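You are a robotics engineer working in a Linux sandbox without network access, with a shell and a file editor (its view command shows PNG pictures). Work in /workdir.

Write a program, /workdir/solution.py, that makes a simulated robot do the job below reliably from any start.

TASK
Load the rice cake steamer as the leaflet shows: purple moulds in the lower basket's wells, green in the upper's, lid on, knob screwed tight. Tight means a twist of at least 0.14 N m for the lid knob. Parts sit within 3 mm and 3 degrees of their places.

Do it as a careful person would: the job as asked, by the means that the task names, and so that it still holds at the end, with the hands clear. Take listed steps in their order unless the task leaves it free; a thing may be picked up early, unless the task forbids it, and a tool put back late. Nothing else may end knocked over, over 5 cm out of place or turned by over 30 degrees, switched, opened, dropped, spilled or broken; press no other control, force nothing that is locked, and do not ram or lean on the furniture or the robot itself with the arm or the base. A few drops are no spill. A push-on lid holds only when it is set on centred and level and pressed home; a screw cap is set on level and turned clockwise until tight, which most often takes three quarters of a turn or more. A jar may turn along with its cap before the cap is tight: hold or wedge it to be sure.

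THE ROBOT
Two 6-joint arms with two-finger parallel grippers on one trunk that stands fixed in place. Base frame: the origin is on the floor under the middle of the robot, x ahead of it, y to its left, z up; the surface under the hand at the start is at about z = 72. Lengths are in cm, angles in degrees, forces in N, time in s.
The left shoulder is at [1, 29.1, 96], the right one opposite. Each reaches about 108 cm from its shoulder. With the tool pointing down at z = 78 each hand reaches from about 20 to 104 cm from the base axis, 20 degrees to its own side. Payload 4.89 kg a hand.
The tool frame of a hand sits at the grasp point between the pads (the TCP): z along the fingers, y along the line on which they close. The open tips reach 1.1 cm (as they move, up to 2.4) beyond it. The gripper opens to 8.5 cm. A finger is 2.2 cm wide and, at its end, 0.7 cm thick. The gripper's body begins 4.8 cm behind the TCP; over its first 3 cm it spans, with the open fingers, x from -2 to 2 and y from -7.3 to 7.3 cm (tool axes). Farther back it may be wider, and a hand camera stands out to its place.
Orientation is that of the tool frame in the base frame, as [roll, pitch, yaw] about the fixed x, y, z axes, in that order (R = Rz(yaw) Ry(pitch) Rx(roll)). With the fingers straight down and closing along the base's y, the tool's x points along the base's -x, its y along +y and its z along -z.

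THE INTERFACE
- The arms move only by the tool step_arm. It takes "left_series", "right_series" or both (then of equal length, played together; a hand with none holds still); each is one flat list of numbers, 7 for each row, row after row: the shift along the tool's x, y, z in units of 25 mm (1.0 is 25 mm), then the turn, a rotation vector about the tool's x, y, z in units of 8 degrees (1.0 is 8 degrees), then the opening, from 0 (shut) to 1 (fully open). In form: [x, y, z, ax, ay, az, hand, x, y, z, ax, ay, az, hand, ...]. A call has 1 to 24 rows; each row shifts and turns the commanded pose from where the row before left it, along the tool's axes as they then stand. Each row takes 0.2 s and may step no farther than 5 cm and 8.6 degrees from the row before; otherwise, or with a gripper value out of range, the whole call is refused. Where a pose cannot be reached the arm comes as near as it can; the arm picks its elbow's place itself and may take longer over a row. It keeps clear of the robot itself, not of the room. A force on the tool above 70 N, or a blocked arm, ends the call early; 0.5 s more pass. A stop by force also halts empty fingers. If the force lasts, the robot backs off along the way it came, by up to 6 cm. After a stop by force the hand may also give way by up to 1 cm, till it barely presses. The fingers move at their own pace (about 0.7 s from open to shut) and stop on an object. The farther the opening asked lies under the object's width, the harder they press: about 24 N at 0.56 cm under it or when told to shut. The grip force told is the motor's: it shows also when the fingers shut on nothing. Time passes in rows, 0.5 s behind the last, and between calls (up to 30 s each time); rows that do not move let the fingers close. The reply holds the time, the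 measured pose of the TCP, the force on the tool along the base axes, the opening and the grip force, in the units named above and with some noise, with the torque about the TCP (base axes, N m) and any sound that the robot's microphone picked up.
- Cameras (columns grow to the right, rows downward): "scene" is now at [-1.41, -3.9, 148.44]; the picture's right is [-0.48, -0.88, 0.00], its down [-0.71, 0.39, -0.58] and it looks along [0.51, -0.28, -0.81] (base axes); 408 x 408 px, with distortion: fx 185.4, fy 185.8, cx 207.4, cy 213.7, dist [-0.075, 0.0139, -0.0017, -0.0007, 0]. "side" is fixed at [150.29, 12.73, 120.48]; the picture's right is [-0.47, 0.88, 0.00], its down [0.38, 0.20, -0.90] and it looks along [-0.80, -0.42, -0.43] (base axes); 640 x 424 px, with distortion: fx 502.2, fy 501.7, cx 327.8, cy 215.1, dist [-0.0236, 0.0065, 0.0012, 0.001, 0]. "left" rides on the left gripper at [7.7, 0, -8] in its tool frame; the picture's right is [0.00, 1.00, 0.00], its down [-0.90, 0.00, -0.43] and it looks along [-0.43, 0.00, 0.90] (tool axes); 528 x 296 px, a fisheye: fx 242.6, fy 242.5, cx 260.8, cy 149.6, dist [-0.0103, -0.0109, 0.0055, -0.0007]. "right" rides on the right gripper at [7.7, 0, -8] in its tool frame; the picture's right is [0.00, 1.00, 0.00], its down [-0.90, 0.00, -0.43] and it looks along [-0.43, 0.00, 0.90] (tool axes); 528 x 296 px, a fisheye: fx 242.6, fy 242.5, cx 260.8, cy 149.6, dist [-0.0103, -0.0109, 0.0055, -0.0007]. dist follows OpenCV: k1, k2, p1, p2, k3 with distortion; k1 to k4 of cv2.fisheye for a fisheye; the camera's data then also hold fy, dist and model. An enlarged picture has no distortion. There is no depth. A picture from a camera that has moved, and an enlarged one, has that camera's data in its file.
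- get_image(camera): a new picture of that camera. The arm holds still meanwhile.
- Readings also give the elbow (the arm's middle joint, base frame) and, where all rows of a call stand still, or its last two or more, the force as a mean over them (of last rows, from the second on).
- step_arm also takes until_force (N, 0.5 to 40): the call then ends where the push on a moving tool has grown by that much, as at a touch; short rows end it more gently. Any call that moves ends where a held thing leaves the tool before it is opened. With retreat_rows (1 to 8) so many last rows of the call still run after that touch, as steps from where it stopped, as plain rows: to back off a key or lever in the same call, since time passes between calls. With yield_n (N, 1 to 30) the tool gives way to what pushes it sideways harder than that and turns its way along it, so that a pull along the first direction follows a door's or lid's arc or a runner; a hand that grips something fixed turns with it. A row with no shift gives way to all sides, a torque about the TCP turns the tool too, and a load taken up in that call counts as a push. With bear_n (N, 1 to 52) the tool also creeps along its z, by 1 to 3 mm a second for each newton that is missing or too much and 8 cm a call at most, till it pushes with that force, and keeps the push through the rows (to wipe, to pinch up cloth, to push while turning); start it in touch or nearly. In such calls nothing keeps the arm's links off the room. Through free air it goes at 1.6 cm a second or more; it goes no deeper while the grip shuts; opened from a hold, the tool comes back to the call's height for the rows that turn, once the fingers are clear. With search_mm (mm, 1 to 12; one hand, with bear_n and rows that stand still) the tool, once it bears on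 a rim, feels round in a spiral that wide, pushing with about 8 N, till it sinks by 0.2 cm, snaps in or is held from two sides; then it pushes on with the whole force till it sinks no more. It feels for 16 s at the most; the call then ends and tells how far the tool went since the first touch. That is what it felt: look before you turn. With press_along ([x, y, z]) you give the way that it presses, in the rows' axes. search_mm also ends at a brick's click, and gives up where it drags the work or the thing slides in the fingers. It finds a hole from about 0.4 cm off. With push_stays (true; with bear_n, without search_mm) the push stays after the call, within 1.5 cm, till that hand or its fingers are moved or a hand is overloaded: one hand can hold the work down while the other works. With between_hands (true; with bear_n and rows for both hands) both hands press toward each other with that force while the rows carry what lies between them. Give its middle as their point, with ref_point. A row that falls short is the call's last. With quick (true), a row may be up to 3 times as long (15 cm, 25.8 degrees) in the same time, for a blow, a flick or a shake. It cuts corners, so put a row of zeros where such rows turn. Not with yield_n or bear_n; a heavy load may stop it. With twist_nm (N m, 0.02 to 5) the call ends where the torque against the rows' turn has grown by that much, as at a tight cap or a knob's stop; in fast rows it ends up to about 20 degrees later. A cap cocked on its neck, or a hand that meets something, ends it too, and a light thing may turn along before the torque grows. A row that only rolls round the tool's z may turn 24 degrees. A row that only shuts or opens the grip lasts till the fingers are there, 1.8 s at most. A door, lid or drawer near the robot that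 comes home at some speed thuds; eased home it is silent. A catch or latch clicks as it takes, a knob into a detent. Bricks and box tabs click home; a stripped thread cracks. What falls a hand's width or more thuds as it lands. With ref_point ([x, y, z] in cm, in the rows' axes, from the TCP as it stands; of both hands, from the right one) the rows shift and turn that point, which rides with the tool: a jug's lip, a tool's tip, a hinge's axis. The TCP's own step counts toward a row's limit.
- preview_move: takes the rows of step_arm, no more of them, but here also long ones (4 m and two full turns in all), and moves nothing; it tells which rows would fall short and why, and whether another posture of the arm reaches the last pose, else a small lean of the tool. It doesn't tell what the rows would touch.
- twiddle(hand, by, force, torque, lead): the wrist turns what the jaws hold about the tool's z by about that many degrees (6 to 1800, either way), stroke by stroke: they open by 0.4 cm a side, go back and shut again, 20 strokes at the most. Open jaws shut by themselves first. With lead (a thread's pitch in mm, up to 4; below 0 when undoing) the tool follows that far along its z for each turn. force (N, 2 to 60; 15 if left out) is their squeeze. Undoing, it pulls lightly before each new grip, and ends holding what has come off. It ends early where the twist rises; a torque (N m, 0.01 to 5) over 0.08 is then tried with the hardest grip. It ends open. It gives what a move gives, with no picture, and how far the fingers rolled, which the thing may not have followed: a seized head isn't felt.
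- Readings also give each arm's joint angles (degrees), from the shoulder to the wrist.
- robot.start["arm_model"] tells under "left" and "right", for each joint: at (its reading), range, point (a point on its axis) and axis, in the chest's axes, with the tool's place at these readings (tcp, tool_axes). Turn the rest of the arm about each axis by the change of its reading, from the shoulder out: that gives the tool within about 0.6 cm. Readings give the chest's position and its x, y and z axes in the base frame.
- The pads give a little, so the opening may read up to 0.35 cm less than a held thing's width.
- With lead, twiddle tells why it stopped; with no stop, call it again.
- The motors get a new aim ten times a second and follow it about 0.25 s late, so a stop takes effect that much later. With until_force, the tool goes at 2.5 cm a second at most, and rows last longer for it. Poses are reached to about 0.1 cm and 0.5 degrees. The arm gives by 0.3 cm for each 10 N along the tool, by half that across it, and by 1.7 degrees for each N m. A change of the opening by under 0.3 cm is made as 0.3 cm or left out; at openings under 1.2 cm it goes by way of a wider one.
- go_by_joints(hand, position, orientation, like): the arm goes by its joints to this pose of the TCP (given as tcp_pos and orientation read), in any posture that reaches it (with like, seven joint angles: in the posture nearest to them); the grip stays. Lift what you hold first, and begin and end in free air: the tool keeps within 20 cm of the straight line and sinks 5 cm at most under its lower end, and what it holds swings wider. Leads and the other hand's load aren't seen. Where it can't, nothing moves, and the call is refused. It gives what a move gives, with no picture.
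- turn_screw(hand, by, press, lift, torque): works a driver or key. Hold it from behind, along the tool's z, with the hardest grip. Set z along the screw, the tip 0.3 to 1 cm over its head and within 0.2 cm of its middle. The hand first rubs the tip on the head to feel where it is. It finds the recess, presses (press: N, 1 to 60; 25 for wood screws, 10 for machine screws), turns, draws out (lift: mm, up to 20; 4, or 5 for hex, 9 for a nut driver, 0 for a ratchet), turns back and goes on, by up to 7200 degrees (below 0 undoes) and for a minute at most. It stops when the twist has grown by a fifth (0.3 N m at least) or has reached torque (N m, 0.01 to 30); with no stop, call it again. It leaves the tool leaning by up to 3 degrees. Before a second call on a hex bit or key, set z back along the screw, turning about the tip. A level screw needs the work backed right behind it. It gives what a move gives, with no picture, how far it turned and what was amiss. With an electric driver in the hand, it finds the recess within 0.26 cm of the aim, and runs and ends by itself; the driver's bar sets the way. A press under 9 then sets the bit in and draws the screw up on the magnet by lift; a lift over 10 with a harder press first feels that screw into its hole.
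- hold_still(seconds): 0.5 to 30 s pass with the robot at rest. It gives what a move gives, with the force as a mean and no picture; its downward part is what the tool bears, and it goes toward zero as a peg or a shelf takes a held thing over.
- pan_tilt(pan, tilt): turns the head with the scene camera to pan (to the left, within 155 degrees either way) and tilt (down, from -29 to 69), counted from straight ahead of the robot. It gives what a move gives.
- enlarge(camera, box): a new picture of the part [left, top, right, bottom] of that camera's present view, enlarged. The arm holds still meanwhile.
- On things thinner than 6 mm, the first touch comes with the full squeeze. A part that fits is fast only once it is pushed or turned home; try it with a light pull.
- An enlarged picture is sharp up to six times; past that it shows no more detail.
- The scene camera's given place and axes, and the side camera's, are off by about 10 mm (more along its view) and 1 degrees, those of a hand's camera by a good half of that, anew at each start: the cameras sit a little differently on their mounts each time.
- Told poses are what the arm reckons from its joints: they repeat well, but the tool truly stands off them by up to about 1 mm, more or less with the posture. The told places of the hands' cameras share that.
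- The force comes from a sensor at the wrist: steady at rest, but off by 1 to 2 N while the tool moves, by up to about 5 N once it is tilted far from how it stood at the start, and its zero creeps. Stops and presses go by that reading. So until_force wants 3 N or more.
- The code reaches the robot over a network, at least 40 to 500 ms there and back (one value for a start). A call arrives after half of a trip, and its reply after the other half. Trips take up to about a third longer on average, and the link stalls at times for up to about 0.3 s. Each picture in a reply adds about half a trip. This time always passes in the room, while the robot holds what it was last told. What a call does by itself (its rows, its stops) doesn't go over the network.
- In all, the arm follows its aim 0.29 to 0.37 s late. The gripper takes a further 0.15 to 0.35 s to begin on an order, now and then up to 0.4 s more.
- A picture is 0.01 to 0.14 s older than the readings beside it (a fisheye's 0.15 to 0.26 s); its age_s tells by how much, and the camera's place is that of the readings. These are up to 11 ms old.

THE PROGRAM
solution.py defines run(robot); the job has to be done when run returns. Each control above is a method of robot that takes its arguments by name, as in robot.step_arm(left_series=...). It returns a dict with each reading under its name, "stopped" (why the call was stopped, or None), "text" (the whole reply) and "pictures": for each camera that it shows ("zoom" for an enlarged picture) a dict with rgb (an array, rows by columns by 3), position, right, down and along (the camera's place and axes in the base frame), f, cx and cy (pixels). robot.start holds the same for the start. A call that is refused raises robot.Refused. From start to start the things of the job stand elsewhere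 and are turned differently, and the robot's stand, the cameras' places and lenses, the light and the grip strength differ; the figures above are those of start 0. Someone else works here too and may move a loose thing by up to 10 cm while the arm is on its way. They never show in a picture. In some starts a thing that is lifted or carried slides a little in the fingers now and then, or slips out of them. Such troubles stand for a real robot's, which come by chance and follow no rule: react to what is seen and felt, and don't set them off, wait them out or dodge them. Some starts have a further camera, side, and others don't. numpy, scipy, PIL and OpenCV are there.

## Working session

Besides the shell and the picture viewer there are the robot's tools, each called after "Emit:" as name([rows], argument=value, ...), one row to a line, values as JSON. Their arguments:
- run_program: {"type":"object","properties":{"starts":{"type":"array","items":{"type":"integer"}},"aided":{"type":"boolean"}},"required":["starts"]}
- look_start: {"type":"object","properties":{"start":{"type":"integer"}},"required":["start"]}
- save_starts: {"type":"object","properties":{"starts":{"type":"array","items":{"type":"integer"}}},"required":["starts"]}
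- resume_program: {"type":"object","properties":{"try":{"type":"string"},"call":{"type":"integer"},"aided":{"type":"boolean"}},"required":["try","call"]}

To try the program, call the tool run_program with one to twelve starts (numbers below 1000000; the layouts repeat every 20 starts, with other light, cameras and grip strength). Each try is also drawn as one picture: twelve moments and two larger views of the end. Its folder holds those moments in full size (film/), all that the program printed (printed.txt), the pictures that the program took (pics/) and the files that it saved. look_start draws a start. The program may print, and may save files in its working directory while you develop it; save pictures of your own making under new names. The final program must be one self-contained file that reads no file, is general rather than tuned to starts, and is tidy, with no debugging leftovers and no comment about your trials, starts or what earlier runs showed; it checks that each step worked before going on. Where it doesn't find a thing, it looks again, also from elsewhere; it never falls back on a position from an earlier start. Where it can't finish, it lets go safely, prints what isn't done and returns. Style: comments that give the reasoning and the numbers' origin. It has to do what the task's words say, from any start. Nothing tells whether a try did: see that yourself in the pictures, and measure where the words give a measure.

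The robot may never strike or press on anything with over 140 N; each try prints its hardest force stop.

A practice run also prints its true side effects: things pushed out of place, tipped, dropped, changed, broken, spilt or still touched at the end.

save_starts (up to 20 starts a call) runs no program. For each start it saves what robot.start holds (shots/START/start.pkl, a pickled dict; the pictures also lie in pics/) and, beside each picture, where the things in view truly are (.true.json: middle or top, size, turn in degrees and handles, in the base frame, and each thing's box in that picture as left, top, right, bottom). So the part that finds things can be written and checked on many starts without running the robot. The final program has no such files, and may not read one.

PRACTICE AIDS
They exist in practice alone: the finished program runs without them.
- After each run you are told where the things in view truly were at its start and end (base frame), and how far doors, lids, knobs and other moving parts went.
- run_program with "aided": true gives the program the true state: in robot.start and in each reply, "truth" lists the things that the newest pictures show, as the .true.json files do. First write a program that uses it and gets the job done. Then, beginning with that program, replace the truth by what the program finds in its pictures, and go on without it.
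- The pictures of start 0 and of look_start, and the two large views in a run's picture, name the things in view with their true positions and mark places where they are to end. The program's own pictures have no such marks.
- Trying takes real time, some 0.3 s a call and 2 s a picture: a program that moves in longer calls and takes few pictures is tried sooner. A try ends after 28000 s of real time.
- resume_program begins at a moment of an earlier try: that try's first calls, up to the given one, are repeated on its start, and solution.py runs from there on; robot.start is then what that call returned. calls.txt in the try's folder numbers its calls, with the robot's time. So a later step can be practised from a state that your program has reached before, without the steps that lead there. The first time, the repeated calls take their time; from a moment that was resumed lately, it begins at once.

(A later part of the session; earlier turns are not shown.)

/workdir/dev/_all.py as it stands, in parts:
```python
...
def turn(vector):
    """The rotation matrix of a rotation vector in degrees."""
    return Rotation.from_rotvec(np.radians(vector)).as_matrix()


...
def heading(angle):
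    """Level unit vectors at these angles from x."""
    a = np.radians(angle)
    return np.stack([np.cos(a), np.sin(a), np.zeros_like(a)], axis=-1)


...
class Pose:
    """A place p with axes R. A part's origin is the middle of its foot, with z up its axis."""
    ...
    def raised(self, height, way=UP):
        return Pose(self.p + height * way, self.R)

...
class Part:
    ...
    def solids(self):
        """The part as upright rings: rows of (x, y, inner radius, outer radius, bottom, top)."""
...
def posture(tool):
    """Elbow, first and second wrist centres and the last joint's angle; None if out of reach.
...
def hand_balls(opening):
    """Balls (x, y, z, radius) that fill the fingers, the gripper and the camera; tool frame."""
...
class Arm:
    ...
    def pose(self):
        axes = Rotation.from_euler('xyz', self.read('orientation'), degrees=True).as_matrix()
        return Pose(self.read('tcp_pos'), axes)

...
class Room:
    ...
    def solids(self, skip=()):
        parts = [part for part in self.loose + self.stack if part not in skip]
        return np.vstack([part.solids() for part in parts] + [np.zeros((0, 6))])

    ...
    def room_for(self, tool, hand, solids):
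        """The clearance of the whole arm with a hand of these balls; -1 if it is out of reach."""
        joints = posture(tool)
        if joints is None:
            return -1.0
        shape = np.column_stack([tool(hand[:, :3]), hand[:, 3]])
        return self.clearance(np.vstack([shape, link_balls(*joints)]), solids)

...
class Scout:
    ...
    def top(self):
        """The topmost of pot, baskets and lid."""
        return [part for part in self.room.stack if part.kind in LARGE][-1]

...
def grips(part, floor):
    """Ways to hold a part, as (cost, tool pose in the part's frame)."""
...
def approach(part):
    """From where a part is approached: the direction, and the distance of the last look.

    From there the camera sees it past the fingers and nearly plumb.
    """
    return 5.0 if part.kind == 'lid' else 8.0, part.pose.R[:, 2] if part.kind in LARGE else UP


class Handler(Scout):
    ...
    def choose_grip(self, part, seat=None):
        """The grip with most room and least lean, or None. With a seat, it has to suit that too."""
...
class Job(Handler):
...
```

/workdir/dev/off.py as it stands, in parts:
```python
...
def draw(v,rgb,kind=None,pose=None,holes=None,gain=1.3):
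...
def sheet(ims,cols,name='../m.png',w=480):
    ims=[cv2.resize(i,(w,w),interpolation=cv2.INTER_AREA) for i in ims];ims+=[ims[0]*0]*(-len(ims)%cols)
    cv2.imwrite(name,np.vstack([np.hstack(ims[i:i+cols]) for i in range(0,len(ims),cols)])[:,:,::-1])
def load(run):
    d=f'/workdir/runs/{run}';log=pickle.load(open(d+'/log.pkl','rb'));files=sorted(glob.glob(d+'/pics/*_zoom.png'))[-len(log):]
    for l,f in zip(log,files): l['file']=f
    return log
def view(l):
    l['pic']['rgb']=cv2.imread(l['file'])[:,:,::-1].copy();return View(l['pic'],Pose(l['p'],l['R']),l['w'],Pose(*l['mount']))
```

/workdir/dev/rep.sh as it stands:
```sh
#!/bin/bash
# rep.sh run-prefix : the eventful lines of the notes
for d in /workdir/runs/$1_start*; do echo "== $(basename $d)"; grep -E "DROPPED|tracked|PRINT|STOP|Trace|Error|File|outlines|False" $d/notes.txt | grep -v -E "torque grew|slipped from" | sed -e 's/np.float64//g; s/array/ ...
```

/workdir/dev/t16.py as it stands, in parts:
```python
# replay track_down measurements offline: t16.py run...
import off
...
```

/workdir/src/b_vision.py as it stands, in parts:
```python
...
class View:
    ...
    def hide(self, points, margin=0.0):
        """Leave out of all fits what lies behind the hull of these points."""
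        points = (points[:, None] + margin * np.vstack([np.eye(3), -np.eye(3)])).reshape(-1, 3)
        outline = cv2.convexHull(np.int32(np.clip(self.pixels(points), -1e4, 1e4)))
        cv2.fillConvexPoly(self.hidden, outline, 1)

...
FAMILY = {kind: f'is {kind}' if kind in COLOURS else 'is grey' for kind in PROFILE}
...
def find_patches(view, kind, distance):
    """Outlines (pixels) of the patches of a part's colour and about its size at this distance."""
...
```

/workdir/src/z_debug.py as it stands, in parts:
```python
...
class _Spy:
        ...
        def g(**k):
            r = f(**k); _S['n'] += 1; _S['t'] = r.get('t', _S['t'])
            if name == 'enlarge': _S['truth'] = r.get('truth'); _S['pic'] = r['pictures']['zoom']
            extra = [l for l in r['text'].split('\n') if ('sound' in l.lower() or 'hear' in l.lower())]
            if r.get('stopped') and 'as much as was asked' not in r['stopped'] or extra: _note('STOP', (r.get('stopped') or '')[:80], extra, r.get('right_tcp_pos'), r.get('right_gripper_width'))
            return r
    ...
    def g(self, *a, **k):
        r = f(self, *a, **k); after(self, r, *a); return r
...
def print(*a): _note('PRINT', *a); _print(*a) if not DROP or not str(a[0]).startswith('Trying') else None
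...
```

Emit:
run_program(starts=[0,5,6,8,14,16], aided=true)

```text
start 0: the program ran to its end; ended at 336 s after 200 calls; force stops 0; side effects: none; picture: runs/022_start0/film.png
truly, at the start (base frame, cm): steamer pot middle [72.0, -32.7, 74.7], turned -180.0 degrees; steamer basket middle [96.0, -35.2, 74.4], turned 146.0 degrees; purple cake mould middle [84.6, -13.7, 73.4], turned 46.0 degrees; purple cake mould middle [92.3, -18.3, 73.4], turned 155.0 degrees; purple cake mould middle [61.3, -17.7, 73.4], turned -158.0 degrees; purple cake mould middle [70.8, -12.0, 73.4], turned -73.0 degrees; purple cake mould middle [54.3, -18.4, 73.4], turned -86.0 degrees; steamer basket middle [47.6, -35.7, 74.4], turned -145.0 degrees; green cake mould middle [53.9, -12.3, 73.4], turned -174.0 degrees; green cake mould middle [74.6, -20.5, 73.4], turned 90.0 degrees; green cake mould middle [29.7, -17.2, 73.4], turned 1.0 degrees; green cake mould middle [35.8, -14.7, 73.4], turned 57.0 degrees; green cake mould middle [45.4, -12.4, 73.4], turned -64.0 degrees; steamer lid middle [107.1, -18.5, 73.9], turned 176.0 degrees; lid knob middle [43.6, -53.0, 73.4], turned 131.0 degrees; steamer leaflet middle [73.2, -54.2, 85.3], turned 180.0 degrees
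truly, at the end (base frame, cm): steamer pot middle [72.0, -32.7, 74.7], turned -180.0 degrees; steamer basket middle [72.0, -32.8, 79.1], turned -180.0 degrees; purple cake mould middle [72.0, -37.3, 78.5], turned 26.0 degrees; purple cake mould middle [76.5, -34.2, 78.5], turned 166.0 degrees; purple cake mould middle [61.3, -17.7, 73.4], turned -158.0 degrees; purple cake mould middle [71.6, -19.1, 73.6], turned -74.0 degrees; purple cake mould middle [54.3, -18.4, 73.4], turned -86.0 degrees; steamer basket middle [47.6, -35.7, 74.4], turned -145.0 degrees; green cake mould middle [53.9, -12.3, 73.4], turned -174.0 degrees; green cake mould middle [74.6, -20.5, 73.4], turned 90.0 degrees; green cake mould middle [29.7, -17.2, 73.4], turned 1.0 degrees; green cake mould middle [35.8, -14.7, 73.4], turned 57.0 degrees; green cake mould middle [45.4, -12.4, 73.4], turned -64.0 degrees; steamer lid middle [107.1, -18.5, 73.9], turned 176.0 degrees; lid knob middle [43.6, -53.0, 73.4], turned 131.0 degrees; steamer leaflet middle [73.2, -54.2, 85.3], turned 180.0 degrees
Stopped: there is no room to grip the purple mould. Not done: the purple moulds, the upper basket, the green moulds, the lid, the knob.

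start 5: the program ran to its end; ended at 1585 s after 704 calls; force stops 0; side effects: none; picture: runs/022_start5/film.png
truly, at the start (base frame, cm): steamer pot middle [72.0, -32.7, 74.7], turned -180.0 degrees; steamer basket middle [96.8, -35.6, 74.4], turned 142.0 degrees; purple cake mould middle [78.9, -18.2, 73.4], turned -84.0 degrees; purple cake mould middle [89.4, -13.5, 73.4], turned -162.0 degrees; purple cake mould middle [56.5, -12.5, 73.4], turned 155.0 degrees; purple cake mould middle [64.3, -17.7, 73.4], turned -121.0 degrees; purple cake mould middle [71.7, -12.0, 73.4], turned -63.0 degrees; steamer basket middle [48.5, -35.9, 74.4], turned -142.0 degrees; green cake mould middle [40.2, -17.2, 73.4], turned 98.0 degrees; green cake mould middle [40.1, -8.2, 73.4], turned -75.0 degrees; green cake mould middle [49.6, -11.3, 73.4], turned 1.0 degrees; green cake mould middle [31.2, -18.4, 73.4], turned -69.0 degrees; green cake mould middle [47.9, -17.3, 73.4], turned -160.0 degrees; steamer lid middle [107.3, -18.1, 73.9], turned 176.0 degrees; lid knob middle [31.3, -39.3, 73.4], turned -170.0 degrees; steamer leaflet middle [72.5, -54.4, 85.3], turned -180.0 degrees
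truly, at the end (base frame, cm): steamer pot middle [72.0, -32.7, 74.7], turned 180.0 degrees; steamer basket middle [72.1, -32.7, 79.1], turned -180.0 degrees; purple cake mould middle [76.6, -34.2, 78.5], turned 16.0 degrees; purple cake mould middle [72.1, -37.4, 78.5], turned -157.0 degrees; purple cake mould middle [67.6, -34.2, 78.5], turned -145.0 degrees; purple cake mould middle [69.3, -28.9, 78.5], turned -61.0 degrees; purple cake mould middle [74.8, -28.9, 78.5], turned 131.0 degrees; steamer basket middle [72.1, -32.8, 83.2], turned -180.0 degrees; green cake mould middle [67.8, -34.2, 82.6], turned 168.0 degrees; green cake mould middle [74.8, -29.1, 82.6], turned -120.0 degrees; green cake mould middle [72.1, -37.3, 82.6], turned 51.0 degrees; green cake mould middle [69.4, -29.1, 82.6], turned -109.0 degrees; green cake mould middle [76.5, -34.2, 82.6], turned -111.0 degrees; steamer lid middle [83.9, -28.1, 80.5], turned 150.0 degrees; lid knob middle [31.3, -39.3, 73.4], turned -170.0 degrees
Stopped: there is no place to look from. Not done: the lid, the knob.

start 6: the program ran to its end; ended at 438 s after 277 calls; force stops 0; side effects: rs purple on the floor; picture: runs/022_start6/film.png
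truly, at the start (base frame, cm): steamer pot middle [72.0, -32.7, 74.7], turned -180.0 degrees; steamer basket middle [95.2, -35.9, 74.4], turned 142.0 degrees; purple cake mould middle [74.0, -11.0, 73.4], turned -30.0 degrees; purple cake mould middle [88.6, -19.0, 73.4], turned -10.0 degrees; purple cake mould middle [80.7, -14.4, 73.4], turned 167.0 degrees; purple cake mould middle [95.2, -15.7, 73.4], turned -27.0 degrees; purple cake mould middle [64.7, -17.2, 73.4], turned -166.0 degrees; steamer basket middle [48.5, -35.9, 74.4], turned -142.0 degrees; green cake mould middle [37.0, -12.9, 73.4], turned 130.0 degrees; green cake mould middle [67.2, -9.9, 73.4], turned 55.0 degrees; green cake mould middle [28.7, -12.9, 73.4], turned -55.0 degrees; green cake mould middle [56.5, -18.0, 73.4], turned 146.0 degrees; green cake mould middle [71.2, -19.3, 73.4], turned 11.0 degrees; steamer lid middle [108.9, -18.6, 73.9], turned -176.0 degrees; lid knob middle [29.8, -27.6, 73.4], turned 126.0 degrees; steamer leaflet middle [72.5, -54.2, 85.3], turned 179.0 degrees
truly, at the end (base frame, cm): steamer pot middle [72.0, -32.7, 74.7], turned -180.0 degrees; steamer basket middle [72.1, -32.7, 79.1], turned -180.0 degrees; purple cake mould middle [19.4, -18.5, 1.6], turned 9.0 degrees; purple cake mould middle [76.6, -34.0, 78.5], turned -87.0 degrees; purple cake mould middle [74.9, -28.8, 78.5], turned -133.0 degrees; purple cake mould middle [72.2, -37.3, 78.5], turned 23.0 degrees; purple cake mould middle [69.4, -29.0, 78.5], turned 125.0 degrees; steamer basket middle [48.5, -35.9, 74.4], turned -142.0 degrees; green cake mould middle [37.0, -12.9, 73.4], turned 130.0 degrees; green cake mould middle [67.2, -9.9, 73.4], turned 55.0 degrees; green cake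 mould middle [28.7, -12.9, 73.4], turned -55.0 degrees; green cake mould middle [56.5, -18.0, 73.4], turned 146.0 degrees; green cake mould middle [71.3, -19.0, 73.4], turned 8.0 degrees; steamer lid middle [108.9, -18.6, 73.9], turned -176.0 degrees; lid knob middle [29.8, -27.6, 73.4], turned 126.0 degrees; steamer leaflet middle [72.5, -54.2, 85.3], turned 179.0 degrees
Stopped: no purple mould was found. Not done: the purple moulds, the upper basket, the green moulds, the lid, the knob.

start 8: the program ran to its end; ended at 1497 s after 771 calls; force stops 0; side effects: none; picture: runs/022_start8/film.png
truly, at the start (base frame, cm): steamer pot middle [72.0, -32.7, 74.7], turned -180.0 degrees; steamer basket middle [98.6, -34.3, 74.4], turned 135.0 degrees; purple cake mould middle [81.8, -14.7, 73.4], turned 81.0 degrees; purple cake mould middle [75.3, -11.1, 73.4], turned -10.0 degrees; purple cake mould middle [93.7, -14.9, 73.4], turned -21.0 degrees; purple cake mould middle [74.8, -18.6, 73.4], turned 72.0 degrees; purple cake mould middle [39.3, -10.5, 73.4], turned 12.0 degrees; steamer basket middle [46.3, -32.7, 74.4], turned -153.0 degrees; green cake mould middle [26.5, -17.9, 73.4], turned 111.0 degrees; green cake mould middle [67.7, -18.4, 73.4], turned 85.0 degrees; green cake mould middle [49.4, -12.6, 73.4], turned 111.0 degrees; green cake mould middle [26.4, -32.4, 73.4], turned -149.0 degrees; green cake mould middle [27.5, -10.4, 73.4], turned 156.0 degrees; steamer lid middle [107.2, -19.7, 73.9], turned 180.0 degrees; lid knob middle [29.2, -25.2, 73.4], turned 125.0 degrees; steamer leaflet middle [72.0, -53.9, 85.3], turned -180.0 degrees
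truly, at the end (base frame, cm): steamer pot middle [72.0, -32.7, 74.7], turned 180.0 degrees; steamer basket middle [72.0, -32.9, 79.1], turned 180.0 degrees; purple cake mould middle [76.5, -34.3, 78.5], turned 160.0 degrees; purple cake mould middle [74.7, -29.1, 78.5], turned 67.0 degrees; purple cake mould middle [71.9, -37.6, 78.5], turned -167.0 degrees; purple cake mould middle [69.3, -29.1, 78.5], turned 2.0 degrees; purple cake mould middle [67.6, -34.2, 78.5], turned 72.0 degrees; steamer basket middle [72.0, -32.8, 83.2], turned 180.0 degrees; green cake mould middle [69.4, -29.1, 82.6], turned 43.0 degrees; green cake mould middle [72.1, -37.4, 82.6], turned 15.0 degrees; green cake mould middle [76.5, -34.3, 82.6], turned 11.0 degrees; green cake mould middle [67.8, -34.3, 82.6], turned -119.0 degrees; green cake mould middle [74.8, -29.0, 82.6], turned -125.0 degrees; steamer lid middle [84.8, -30.1, 80.5], turned 178.0 degrees; lid knob middle [29.2, -25.2, 73.4], turned 125.0 degrees; steamer leaflet middle [72.0, -53.9, 85.3], turned -180.0 degrees
Stopped: there is no room to grip the lid. Not done: the lid, the knob.

start 14: the program ran to its end; ended at 416 s after 240 calls; force stops 0; side effects: none; picture: runs/022_start14/film.png
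truly, at the start (base frame, cm): steamer pot middle [69.8, -34.0, 74.7], turned 180.0 degrees; steamer basket middle [95.2, -35.9, 74.4], turned 142.0 degrees; purple cake mould middle [64.6, -19.4, 73.4], turned 34.0 degrees; purple cake mould middle [77.5, -18.3, 73.4], turned 75.0 degrees; purple cake mould middle [44.7, -20.0, 73.4], turned 69.0 degrees; purple cake mould middle [55.2, -35.3, 73.4], turned 133.0 degrees; purple cake mould middle [90.3, -18.0, 73.4], turned 173.0 degrees; steamer basket middle [33.3, -40.7, 74.4], turned -70.0 degrees; green cake mould middle [51.4, -20.6, 73.4], turned -34.0 degrees; green cake mould middle [63.0, -12.8, 73.4], turned 161.0 degrees; green cake mould middle [36.2, -22.5, 73.4], turned -75.0 degrees; green cake mould middle [29.4, -21.4, 73.4], turned 102.0 degrees; green cake mould middle [36.8, -13.9, 73.4], turned -119.0 degrees; steamer lid middle [107.0, -19.1, 73.9], turned -179.0 degrees; lid knob middle [29.1, -15.6, 73.4], turned -95.0 degrees; steamer leaflet middle [72.0, -53.8, 85.3], turned -180.0 degrees
truly, at the end (base frame, cm): steamer pot middle [69.8, -34.0, 74.7], turned 180.0 degrees; steamer basket middle [69.8, -34.0, 79.1], turned -180.0 degrees; purple cake mould middle [72.5, -30.2, 78.5], turned -56.0 degrees; purple cake mould middle [74.3, -35.4, 78.5], turned -176.0 degrees; purple cake mould middle [44.7, -20.0, 73.4], turned 69.0 degrees; purple cake mould middle [67.2, -29.9, 78.9], turned 96.0 degrees; purple cake mould middle [69.7, -38.6, 78.5], turned -168.0 degrees; steamer basket middle [33.3, -40.7, 74.4], turned -70.0 degrees; green cake mould middle [51.4, -20.6, 73.4], turned -34.0 degrees; green cake mould middle [63.0, -12.8, 73.4], turned 161.0 degrees; green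 cake mould middle [36.2, -22.5, 73.4], turned -75.0 degrees; green cake mould middle [29.4, -21.4, 73.4], turned 102.0 degrees; green cake mould middle [36.8, -13.9, 73.4], turned -119.0 degrees; steamer lid middle [107.0, -19.1, 73.9], turned -179.0 degrees; lid knob middle [29.1, -15.6, 73.4], turned -95.0 degrees; steamer leaflet middle [72.0, -53.8, 85.3], turned -180.0 degrees
Stopped: there is no room to grip the purple mould. Not done: the purple moulds, the upper basket, the green moulds, the lid, the knob.

start 16: the program ran to its end; ended at 423 s after 237 calls; force stops 0; side effects: none; picture: runs/022_start16/film.png
truly, at the start (base frame, cm): steamer pot middle [70.6, -32.5, 74.7], turned -177.0 degrees; steamer basket middle [97.2, -35.5, 74.4], turned 148.0 degrees; purple cake mould middle [66.5, -13.7, 73.4], turned 121.0 degrees; purple cake mould middle [93.6, -13.0, 73.4], turned 106.0 degrees; purple cake mould middle [59.4, -13.2, 73.4], turned 78.0 degrees; purple cake mould middle [80.8, -13.9, 73.4], turned 12.0 degrees; purple cake mould middle [41.5, -11.8, 73.4], turned -120.0 degrees; steamer basket middle [47.3, -32.8, 74.4], turned -5.0 degrees; green cake mould middle [32.7, -14.6, 73.4], turned -49.0 degrees; green cake mould middle [52.8, -17.7, 73.4], turned -33.0 degrees; green cake mould middle [30.1, -32.1, 73.4], turned 11.0 degrees; green cake mould middle [29.2, -22.6, 73.4], turned -155.0 degrees; green cake mould middle [50.2, -9.7, 73.4], turned 160.0 degrees; steamer lid middle [107.2, -19.7, 73.9], turned -180.0 degrees; lid knob middle [40.0, -48.4, 73.4], turned 83.0 degrees; steamer leaflet middle [72.0, -53.8, 85.3], turned -180.0 degrees
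truly, at the end (base frame, cm): steamer pot middle [70.6, -32.5, 74.7], turned -177.0 degrees; steamer basket middle [70.7, -32.6, 79.1], turned -177.0 degrees; purple cake mould middle [73.2, -28.8, 78.5], turned 14.0 degrees; purple cake mould middle [70.8, -37.2, 78.5], turned 136.0 degrees; purple cake mould middle [67.9, -29.1, 78.5], turned 144.0 degrees; purple cake mould middle [75.2, -33.9, 78.5], turned -78.0 degrees; purple cake mould middle [55.8, -27.5, 73.6], turned 119.0 degrees; steamer basket middle [47.3, -32.8, 74.4], turned -5.0 degrees; green cake mould middle [32.7, -14.6, 73.4], turned -49.0 degrees; green cake mould middle [52.8, -17.7, 73.4], turned -33.0 degrees; green cake mould middle [30.1, -32.1, 73.4], turned 11.0 degrees; green cake mould middle [29.2, -22.6, 73.4], turned -155.0 degrees; green cake mould middle [50.2, -9.7, 73.4], turned 160.0 degrees; steamer lid middle [107.2, -19.7, 73.9], turned -180.0 degrees; lid knob middle [40.0, -48.4, 73.4], turned 83.0 degrees; steamer leaflet middle [72.0, -53.8, 85.3], turned -180.0 degrees
Stopped: there is no room to grip the purple mould. Not done: the purple moulds, the upper basket, the green moulds, the lid, the knob.
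```

```bash
cd /workdir && dev/rep.sh 022 140 | grep -v outlines | uniq -f2 | awk '/no room to grip/{c++; if(c>1)next} /^==/{c=0} {print}' | cut -c1-140 | head -150
```

```text
== 022_start0
[49 t94] DROPPED purple 1 10 0 [ 88.2 -21.99 76.46]
[61 t111] tracked purple [ 88.26 -21.98 82.92] -> [(([ 92.68, -18.94, 73.61]), 'err [-0.02 0.06 0.01] tilt 76.8/77')] 13
[82 t154] tracked purple [ 84.77 -24.5 73.86] -> [(([ 83.88, -23.31, 73.4 ]), 'err [-0.02 0.09 -0. ] tilt 0.0/0')] 13
[106 t190] DROPPED purple 1 13 0 [ 82.77 -24.98 79.24]
[118 t207] tracked purple [ 82.79 -25. 85.74] -> [(([ 85.92, -22.74, 73.4 ]), 'err [-0.08 0.06 -0. ] tilt 0.0/0')] 12
[143 t246] DROPPED purple 5 10 0 [ 73.06 -22.16 84.86]
[155 t263] tracked purple [ 73.01 -22.15 91.29] -> [(([ 71.61, -19.03, 73.63]), 'err [0.01 0.07 0.03] tilt 75.6/76')] 11
[155 t263] PRINT Trying again: there is no room to grip the purple mould.
[166 t282] tracked purple [ 71.61 -19.03 73.63] -> [(([ 71.63, -19.03, 73.62]), 'err [0.03 0.07 0.02] tilt 75.4/76')] 11
[176 t296] tracked purple [ 71.63 -19.03 73.62] -> [(([ 71.64, -19.02, 73.62]), 'err [0.04 0.08 0.02] tilt 75.6/76')] 11
[187 t316] tracked purple [ 71.64 -19.02 73.62] -> [(([ 71.63, -19.04, 73.61]), 'err [0.03 0.06 0.01] tilt 75.5/76')] 11
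[197 t330] tracked purple [ 71.63 -19.04 73.61] -> [(([ 71.66, -19.03, 73.6 ]), 'err [0.06 0.07 0. ] tilt 75.2/76')] 11
== 022_start14
[32 t72] DROPPED basket 2 11 0 [ 88.33 -35.68 79.32]
[44 t87] tracked basket [ 88.31 -35.69 86.77] -> [(([ 93.27, -35.54, 74.46]), 'err [-0.03 -0.04 0.06] tilt 0.0/0 yaw -0.2')] 14
[89 t160] DROPPED purple 11 14 0 [ 74.53 -33.05 83.49]
[102 t183] tracked purple [ 74.53 -33.04 89.96] -> [(([ 73.05, -29.85, 79.23]), 'err [-0.05 -0.05 0.03] tilt 98.0/96')] 12
[122 t219] tracked purple [ 77.31 -21.18 73.93] -> [(([ 76.05, -21.79, 73.63]), 'err [-0.05 -0.09 0.03] tilt 76.1/77')] 12
[142 t253] tracked purple [ 77.31 -21.07 73.89] -> [(([ 77.73, -20.1 , 73.46]), 'err [0.03 0. 0.06] tilt 0.0/0')] 12
[182 t321] DROPPED purple 7 7 0 [ 67.07 -30.25 83.45]
[194 t338] tracked purple [ 67.08 -30.25 89.88] -> [(([ 67.23, -29.9 , 78.94]), 'err [0.03 0. 0.04] tilt 49.8/51')] 10
[194 t338] PRINT Trying again: there is no room to grip the purple mould.
[205 t358] tracked purple [ 67.23 -29.9 78.94] -> [(([ 67.17, -29.92, 78.97]), 'err [-0.03 -0.02 0.07] tilt 51.2/51')] 10
[216 t377] tracked purple [ 67.17 -29.92 78.97] -> [(([ 67.17, -29.95, 78.99]), 'err [-0.03 -0.05 0.09] tilt 51.2/51')] 10
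[227 t396] tracked purple [ 67.17 -29.95 78.99] -> [(([ 67.19, -29.94, 78.96]), 'err [-0.01 -0.04 0.06] tilt 51.2/51')] 10
[237 t410] tracked purple [ 67.19 -29.94 78.96] -> [(([ 67.22, -29.89, 79. ]), 'err [0.02 0.01 0.1 ] tilt 50.3/51')] 10
== 022_start16
[34 t77] DROPPED basket 6 11 0 [ 80.56 -33.77 80.72]
[47 t98] tracked basket [ 80.5 -33.82 88.11] -> [(([ 85.49, -34.69, 77.41]), 'err [0.09 0.01 0.11] tilt 23.2/23 yaw 0.1')] 14
[68 t131] tracked basket [ 91.82 -33.56 74.7 ] -> [(([ 91.87, -33.6 , 74.4 ]), 'err [ 0.07 0. -0. ] tilt 0.0/0 yaw 0.7')] 14
[158 t287] DROPPED purple 12 12 0 [ 66.47 -34.19 83.38]
[171 t311] tracked purple [ 66.4 -34.18 89.79] -> [(([ 55.81, -27.51, 73.6 ]), 'err [ 0.01 -0.01 -0. ] tilt 76.8/76')] 9
[171 t311] PRINT Trying again: there is no room to grip the purple mould.
[181 t326] tracked purple [ 55.81 -27.51 73.6 ] -> [] 8
[192 t346] tracked purple [ 56.57 -27.14 74.8 ] -> [(([ 55.84, -27.51, 73.64]), 'err [ 0.04 -0.01 0.04] tilt 76.7/76')] 9
[202 t361] tracked purple [ 55.84 -27.51 73.64] -> [] 8
[213 t381] tracked purple [ 56.61 -27.08 74.8 ] -> [(([ 55.83, -27.52, 73.63]), 'err [ 0.03 -0.02 0.03] tilt 76.7/76')] 9
[223 t396] tracked purple [ 55.83 -27.52 73.63] -> [(([ 55.82, -27.5 , 73.62]), 'err [ 0.02 -0. 0.02] tilt 77.2/76')] 9
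[234 t417] tracked purple [ 55.82 -27.5 73.62] -> [(([ 55.81, -27.54, 73.6 ]), 'err [ 0.01 -0.04 0. ] tilt 76.4/76')] 9
== 022_start5
[46 t111] PRINT Trying again: the fingers missed the purple mould.
[56 t130] tracked purple [ 89.45 -13.54 73.45] -> [(([ 80.72, -13.43, 73.45]), 'err [0.02 0.07 0.05] tilt 0.0/0')] 13
[80 t180] DROPPED purple 1 10 0 [ 78.42 -21.37 80.68]
[93 t208] tracked purple [ 78.41 -21.38 87.14] -> [(([ 74.24, -14.87, 73.43]), 'err [0.04 0.03 0.03] tilt 180.0/180')] 12
[114 t263] tracked purple [ 78.74 -17.22 73.73] -> [(([ 78.58, -17.78, 73.63]), 'err [-0.02 0.02 0.03] tilt 76.2/76')] 12
[134 t307] tracked purple [ 78.73 -17.26 73.47] -> [(([ 78.77, -17.22, 73.45]), 'err [-0.03 0.08 0.05] tilt 0.0/0')] 12
[158 t355] STOP ['heard: thud'] [74.0, -24.3, 88.92] 5.77
[159 t357] DROPPED purple 7 11 0 [ 73.99 -24.27 84.94]
[171 t379] tracked purple [ 74. -24.28 91.32] -> [(([ 73.76, -16.02, 73.64]), 'err [0.06 0.08 0.04] tilt 76.5/76')] 11
[192 t430] tracked purple [ 74.23 -15.76 73.54] -> [(([ 74.15, -15.7 , 73.45]), 'err [0.05 0. 0.05] tilt 0.0/0')] 11
[257 t568] DROPPED basket 6 11 0 [ 62.93 -34.28 84.97]
[269 t590] tracked basket [ 62.87 -34.29 92.35] -> [(([ 56.05, -35.48, 78.84]), 'err [-0.05 0.02 0.04] tilt 38.9/39 yaw 0.2')] 8
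[291 t641] tracked basket [ 50.18 -32.27 74.44] -> [(([ 50.18, -32.31, 74.45]), 'err [-0.02 -0.01 0.05] tilt 0.0/0 yaw -0.1')] 8
[333 t730] STOP ['heard: thud'] [69.27, -29.86, 90.33] 5.83
[334 t732] DROPPED green 8 12 0 [ 69.31 -29.86 86.39]
[347 t759] tracked green [ 69.29 -29.87 92.74] -> [(([ 60.13, -21.22, 73.63]), 'err [0.03 0.08 0.03] tilt 76.0/76')] 6
[367 t804] tracked green [ 60.66 -21.82 73.49] -> [(([ 60.67, -21.72, 73.45]), 'err [-0.03 0.08 0.05] tilt 0.0/0')] 6
[391 t857] STOP ['heard: thud'] [72.35, -27.29, 91.74] 5.77
[392 t859] DROPPED green 12 14 0 [ 72.29 -27.32 87.83]
[407 t891] tracked green [ 72.27 -27.32 94.21] -> [(([ 66.13, -21.85, 73.44]), 'err [0.03 0.05 0.04] tilt 179.9/180')] 5
[427 t938] tracked green [ 65.16 -18.71 73.71] -> [(([ 65.34, -18.76, 73.63]), 'err [0.04 0.04 0.03] tilt 76.2/76')] 5
[449 t993] tracked green [ 65.17 -18.77 73.47] -> [(([ 65.2 , -18.7 , 73.45]), 'err [0. 0. 0.05] tilt 0.0/0')] 5
[474 t1051] STOP ['heard: thud'] [67.03, -27.95, 93.04] 5.77
[475 t1053] DROPPED green 10 12 0 [ 67.07 -28.09 89.11]
[492 t1089] tracked green [ 67.04 -28.07 95.58] -> [] 3
[518 t1147] tracked green [ 53.63 -23.79 74.85] -> [(([ 54.14, -23.99, 73.64]), 'err [-0.06 0.01 0.04] tilt 76.0/77')] 3
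[530 t1171] tracked green [ 78.31 -31.49 84.05] -> [(([ 54.14, -23.99, 73.64]), 'err [-0.06 0.01 0.04] tilt 76.0/77')] 3
[553 t1236] tracked green [ 54.7 -23.28 73.5 ] -> [(([ 54.69, -23.27, 73.45]), 'err [-0.01 0.03 0.05] tilt 0.0/0')] 3
[588 t1304] DROPPED lid 9 14 0 [ 82.27 -28.58 89.17]
[604 t1334] tracked lid [ 82.26 -28.58 96.13] -> [] 1
[613 t1357] tracked lid [ 21.85 -17.72 75.95] -> [] 1
[621 t1383] tracked lid [115.37 -28.16 75.95] -> [] 1
[623 t1388] PRINT Trying again: there is no place to look from.
[634 t1413] tracked lid [ 21.92 -17.59 75.95] -> [] 1
[640 t1429] tracked lid [115.73 -28.6 75.95] -> [] 1
[642 t1434] PRINT Trying again: there is no place to look from.
[653 t1459] tracked lid [ 21.92 -17.71 75.95] -> [] 1
[661 t1484] tracked lid [116. -28.41 75.95] -> [] 1
[663 t1489] PRINT Trying again: there is no place to look from.
[674 t1514] tracked lid [ 21.9 -17.62 75.95] -> [] 1
[680 t1529] tracked lid [115.99 -28.18 75.95] -> [] 1
[682 t1534] PRINT Trying again: there is no place to look from.
[693 t1559] tracked lid [ 21.88 -17.66 75.95] -> [] 1
[699 t1574] tracked lid [115.47 -28.38 75.95] -> [] 1
[701 t1579] PRINT Stopped: there is no place to look from. Not done: the lid, the knob.
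== 022_start6
[94 t177] STOP ['heard: thud, thud'] [70.16, -25.91, 88.97] 5.75
[94 t177] DROPPED purple 9 12 0 [ 70.17 -25.89 85.01]
[105 t199] tracked purple [ 70.19 -25.88 91.38] -> [] 9
[144 t257] PRINT Trying again: no purple mould was found.
[274 t433] PRINT Stopped: no purple mould was found. Not done: the purple moulds, the upper basket, the green moulds, the lid, the knob.
== 022_start8
[35 t74] DROPPED basket 4 9 0 [ 84.41 -33.21 80.66]
[47 t92] tracked basket [ 84.41 -33.2 88.06] -> [(([ 91.16, -33.94, 74.41]), 'err [ 0.06 -0.14 0.01] tilt 0.0/0 yaw -0.1')] 14
[77 t145] DROPPED purple 7 14 0 [ 81.34 -27.87 84.86]
[89 t163] tracked purple [ 81.35 -27.85 91.23] -> [(([ 91.09, -25.27, 73.61]), 'err [ 0.09 -0.07 0.01] tilt 76.4/76')] 13
[109 t201] tracked purple [ 89.1 -25.07 73.8 ] -> [(([ 88.96, -24.05, 73.41]), 'err [ 0.06 -0.05 0.01] tilt 0.0/0')] 13
[148 t268] DROPPED purple 2 11 0 [ 75.24 -16.03 77.99]
[160 t286] tracked purple [ 75.21 -16.06 84.36] -> [(([75.03, -8.8 , 73.41]), 'err [0.13 0. 0.01] tilt 0.0/0')] 11
[185 t334] DROPPED purple 1 8 0 [ 73.52 -21.23 82.03]
[197 t353] tracked purple [ 73.53 -21.21 88.5 ] -> [(([ 79.15, -19.87, 73.6 ]), 'err [ 0.15 -0.07 0. ] tilt 76.0/76')] 10
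[217 t392] tracked purple [ 78.62 -19.02 73.55] -> [(([ 78.64, -19.06, 73.41]), 'err [ 0.04 -0.06 0.01] tilt 0.0/0')] 10
[267 t493] DROPPED basket 2 8 0 [ 56.07 -32.59 84.9 ]
[280 t517] tracked basket [ 56.07 -32.58 92.3 ] -> [(([ 49.85, -33.18, 74.41]), 'err [0.15 0.02 0.01] tilt 0.0/0 yaw 0.2')] 8
[353 t657] STOP ['heard: thud'] [69.41, -29.07, 91.52] 5.8
[354 t659] DROPPED green 16 16 0 [ 69.37 -29.05 87.51]
[366 t677] tracked green [ 69.37 -29.04 93.88] -> [(([ 54.69, -20.92, 73.39]), 'err [ 0.09 -0.02 -0.01] tilt 180.0/180')] 4
[387 t724] tracked green [ 54.58 -20.58 73.69] -> [(([ 54.7 , -20.84, 73.58]), 'err [ 0.1 -0.04 -0.02] tilt 76.0/76')] 4
[407 t765] tracked green [ 54.63 -20.5 73.45] -> [(([ 54.65, -20.46, 73.41]), 'err [ 0.15 -0.06 0.01] tilt 0.0/0')] 4
[458 t853] DROPPED lid 12 14 0 [ 74.62 -31.94 89.13]
[475 t885] tracked lid [ 74.62 -31.93 96.06] -> [(([ 84.89, -30.52, 80.45]), 'err [ 0.09 -0.42 -0.05] tilt 76.4/73')] 2
[475 t885] PRINT Trying again: there is no room to grip the lid.
[489 t909] tracked lid [ 84.89 -30.52 80.45] -> [] 1
[498 t929] tracked lid [ 22.15 -17.64 75.91] -> [] 1
[506 t954] tracked lid [116.92 -34.4 75.91] -> [] 1
[514 t971] tracked lid [124.61 -35.8 75.91] -> [] 1
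[531 t1001] tracked lid [ 84.8 -32.27 75.91] -> [(([ 84.91, -30.24, 80.37]), 'err [ 0.11 -0.14 -0.13] tilt 73.4/73')] 2
[546 t1027] tracked lid [ 84.91 -30.24 80.37] -> [] 1
[555 t1047] tracked lid [ 22.11 -17.75 75.91] -> [] 1
[561 t1061] tracked lid [116.47 -34.27 75.91] -> [] 1
[569 t1078] tracked lid [124.93 -35.79 75.91] -> [] 1
[586 t1108] tracked lid [ 84.71 -32.25 75.91] -> [(([ 84.93, -30.24, 80.36]), 'err [ 0.13 -0.14 -0.14] tilt 73.6/73')] 2
[601 t1135] tracked lid [ 84.93 -30.24 80.36] -> [] 1
[610 t1156] tracked lid [ 22.1 -17.69 75.91] -> [] 1
[618 t1179] tracked lid [116.83 -34.2 75.91] -> [] 1
[626 t1196] tracked lid [124.39 -35.86 75.91] -> [] 1
[643 t1226] tracked lid [ 84.62 -32.72 75.91] -> [] 1
[652 t1247] tracked lid [ 22.84 -11.69 75.91] -> [] 1
[660 t1270] tracked lid [116.5 -32.29 75.91] -> [] 1
[669 t1296] tracked lid [124.2 -31.86 75.91] -> [] 1
[686 t1327] tracked lid [ 84.45 -33.41 75.91] -> [] 1
[695 t1348] tracked lid [ 22.08 -21.83 75.91] -> [] 1
[701 t1361] tracked lid [116.82 -33.35 75.91] -> [] 1
[709 t1378] tracked lid [124.74 -35.76 75.91] -> [] 1
[726 t1409] tracked lid [ 84.58 -29.79 75.91] -> [] 1
[726 t1409] PRINT Trying again: no lid was found.
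[737 t1431] tracked lid [ 21.97 -17.57 75.91] -> [] 1
[743 t1445] tracked lid [116.03 -34.06 75.91] -> [] 1
[751 t1462] tracked lid [124.56 -35.76 75.91] -> [] 1
[768 t1492] tracked lid [ 84.76 -32.39 75.91] -> [(([ 84.95, -30.25, 80.36]), 'err [ 0.15 -0.15 -0.14] tilt 73.5/73')] 2
```

```bash
cd /workdir/dev && cat > t15.py <<'E'
from off import *
ims=[]
for run,ns in (('022_start5',range(590,605)),('022_start8',range(460,490))):
  for l in load(run):
    if l['n'] in ns and 'track_down' in l['tag']:
        v=view(l)
        for k,p,R,st in l['parts']:
            if FAMILY[k]=='is grey': v.hide(Part(k,Pose(p,R)).points,0.3)
        im=draw(v,l['pic']['rgb'],gain=1.5)
        for o in find_patches(v,'lid',v.camera.p[2]-77): cv2.polylines(im,[o],True,(255,255,0),2)
        cv2.putText(im,str(l['n']),(5,30),0,1,(255,255,255),2);ims+=[im]
print(len(ims));sheet(ims[:15],5,w=340)
E
python3 t15.py; python3 t16.py -v 022_start5 | grep -B8 "604 lid" | cut -c1-220
```

```text
18
022_start5 492 green NONE
        refine green [ 53.95 -23.77  72.05] 0 -> [ 53.75 -24.24  71.52] 11.5 0.18
        outlines [(np.float64(1.14), 76), (np.float64(1.19), 76), (np.float64(1.93), 150), (np.float64(1.95), 78), (np.float64(1.95), 78), (np.float64(1.99), 76)]
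        refine green [ 53.93 -23.88  71.95] 0 -> [ 53.75 -24.24  71.52] 11.7 0.19
022_start5 518 green [ 54.14 -23.99  73.64] err [-0.06  0.01  0.04] tilt 76.0 77 yaw  0.6 s
022_start5 530 green NONE
        refine green [ 54.51 -23.28  72.05] 0 -> [ 54.69 -23.27  72.01] 0.2 0.78
022_start5 553 green [ 54.69 -23.27  73.45] err [-0.01  0.03  0.05] tilt 0.0 0 yaw  0.1 s
022_start5 604 lid NONE
```

View /workdir/m.png

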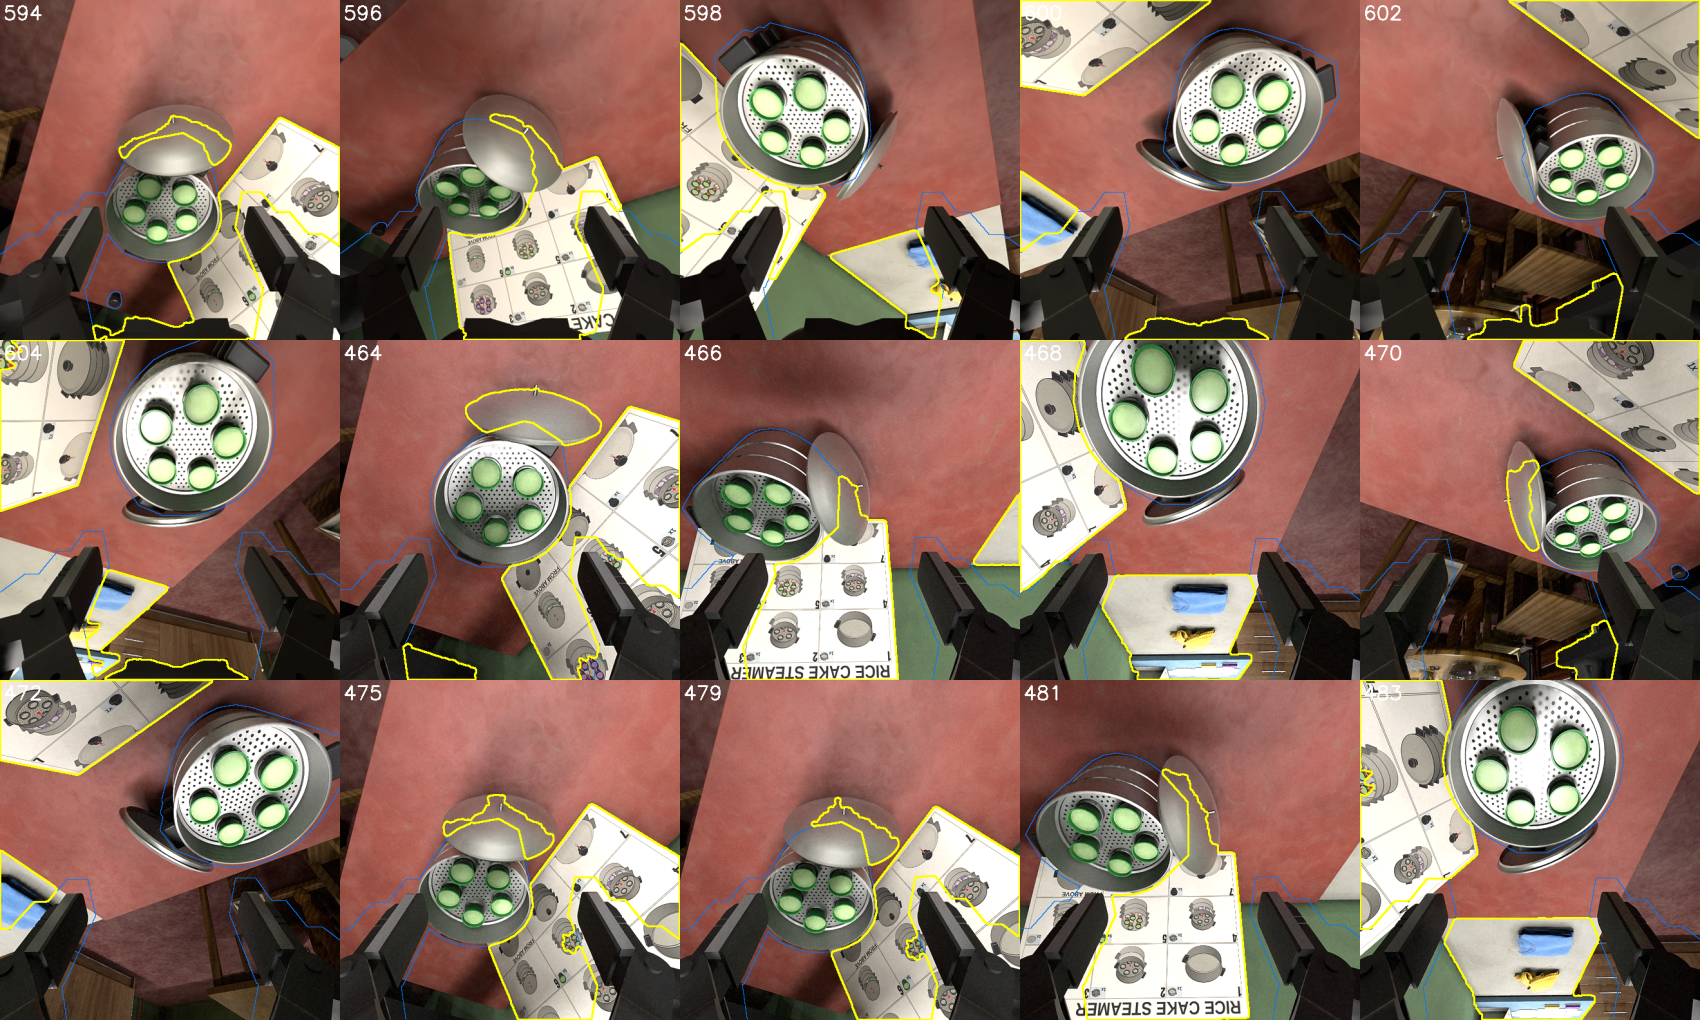

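```bash
cd /workdir/dev && cat > t17.py <<'E'
from off import *
import _all
_all._note=lambda *a:None
class R: start=pickle.load(open(f'../shots/1/start.pkl','rb'))
def state(run,n):
    l=[l for l in load(run) if l['n']<=n][-1];J=Job(R);room=J.room;room.leaflet=Pose(*l['leaflet']);room.ground=l['ground'];room.table=l['table']
    for k,p,Rm,st in l['parts']: (room.stack if st else room.loose).append(Part(k,Pose(p,Rm)))
    J.arm.aim=Pose(l['p'],l['R']);return J
def leaning_lid(J,az,tilt):
    c=J.top().pose.p;out=heading(az);R_=turn(tilt*heading(az+90));up=R_@(-out)
    rimz=J.top().pose.p[2]+4.8;foot=np.r_[c[:2],72]+out*(8.5+(rimz-72)/np.tan(np.radians(tilt)))
    return Part('lid',Pose(foot+8.3*up,R_))
if __name__=='__main__':
    J=state('022_start8',475)
    for tilt in (58,66,74):
      res=[]
      for az in range(-30,211,20):
        lid=leaning_lid(J,az,tilt);J.room.loose.append(lid);g=J.choose_grip(lid);J.room.loose.pop()
        res.append((az,g and (round(180-(lid.pose*g).tilt),round(180-g.tilt))))
      print(tilt,res)
    lid=leaning_lid(J,12,73);hand=hand_balls(2.0);S=J.room.solids();print(lid.middle)
    for cost,g,*_ in grips(lid,72):
        t=lid.pose*g
        if 180-t.tilt<30: print(round(cost,1),t.p,t.R[:,2],posture(t) is not None,round(J.room.room_for(t,hand,S),2),round(J.room.room_for(t.raised(*approach(lid)),hand,S),2))
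E
python3 t17.py | cut -c1-330
```

```text
58 [(-30, (14, 44)), (-10, (19, 48)), (10, (10, 52)), (30, (10, 48)), (50, (42, 32)), (70, (45, 16)), (90, (58, 0)), (110, (58, 0)), (130, (58, 0)), (150, (58, 0)), (170, (58, 0)), (190, (64, 8)), (210, (50, 8))]
66 [(-30, (18, 48)), (-10, None), (10, None), (30, (16, 52)), (50, (48, 36)), (70, (56, 16)), (90, (66, 0)), (110, (66, 0)), (130, (66, 0)), (150, (66, 0)), (170, (61, 8)), (190, (68, 8)), (210, (46, 20))]
74 [(-30, None), (-10, None), (10, None), (30, None), (50, (53, 40)), (70, (62, 20)), (90, (74, 0)), (110, (74, 0)), (130, (74, 0)), (150, (70, 4)), (170, (62, 16)), (190, (65, 12)), (210, (58, 44))]
[ 83.96 -30.36  80.51]
7.3 [ 86.73 -29.74  82.29] [-0.47 -0.12 -0.87] False -1.0 -1.0
7.3 [ 86.77 -29.89  82.28] [-0.5  -0.01 -0.87] False -1.0 -1.0
8.0 [ 86.59 -29.58  82.42] [-0.39 -0.24 -0.89] False -1.0 -1.0
8.0 [ 86.62 -29.76  82.44] [-0.41 -0.11 -0.91] False -1.0 -1.0
8.0 [ 86.66 -29.94  82.43] [-0.44  0.01 -0.9 ] False -1.0 -1.0
8.0 [ 86.71 -30.11  82.39] [-0.47  0.13 -0.87] False -1.0 -1.0
8.7 [ 86.44 -29.37  82.49] [-0.31 -0.37 -0.88] False -1.0 -1.0
8.7 [ 86.46 -29.57  82.55] [-0.32 -0.24 -0.92] False -1.0 -1.0
8.7 [ 86.5  -29.78  82.57] [-0.34 -0.1  -0.93] True 2.34 -1.0
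8.7 [ 86.55 -29.98  82.56] [-0.38  0.03 -0.93] True 2.41 -1.0
8.7 [ 86.6  -30.18  82.52] [-0.41  0.16 -0.9 ] False -1.0 -1.0
```

```bash
cd /workdir/dev && cat > t15.py <<'E'
from off import *
ims=[]
for run,ns in (('022_start5',(594,596,598,602)),('022_start8',(464,466,470,475)),('020_start3',(336,338,340,342))):
  for l in load(run):
    if l['n'] in ns:
        v=view(l);r,g,b=cv2.split(cv2.GaussianBlur(l['pic']['rgb'].astype(np.float32),(0,0),0.7)+6);red=np.log(2*r/(g+b))
        im=cv2.applyColorMap(np.uint8(np.clip(red/0.7,0,1)*255),cv2.COLORMAP_TURBO)[:,:,::-1].copy();cv2.putText(im,str(l['n']),(5,30),0,1,(255,255,255),2);ims+=[im]
print(len(ims));sheet(ims,4,w=360)
E
python3 t15.py
```

```text
12
```

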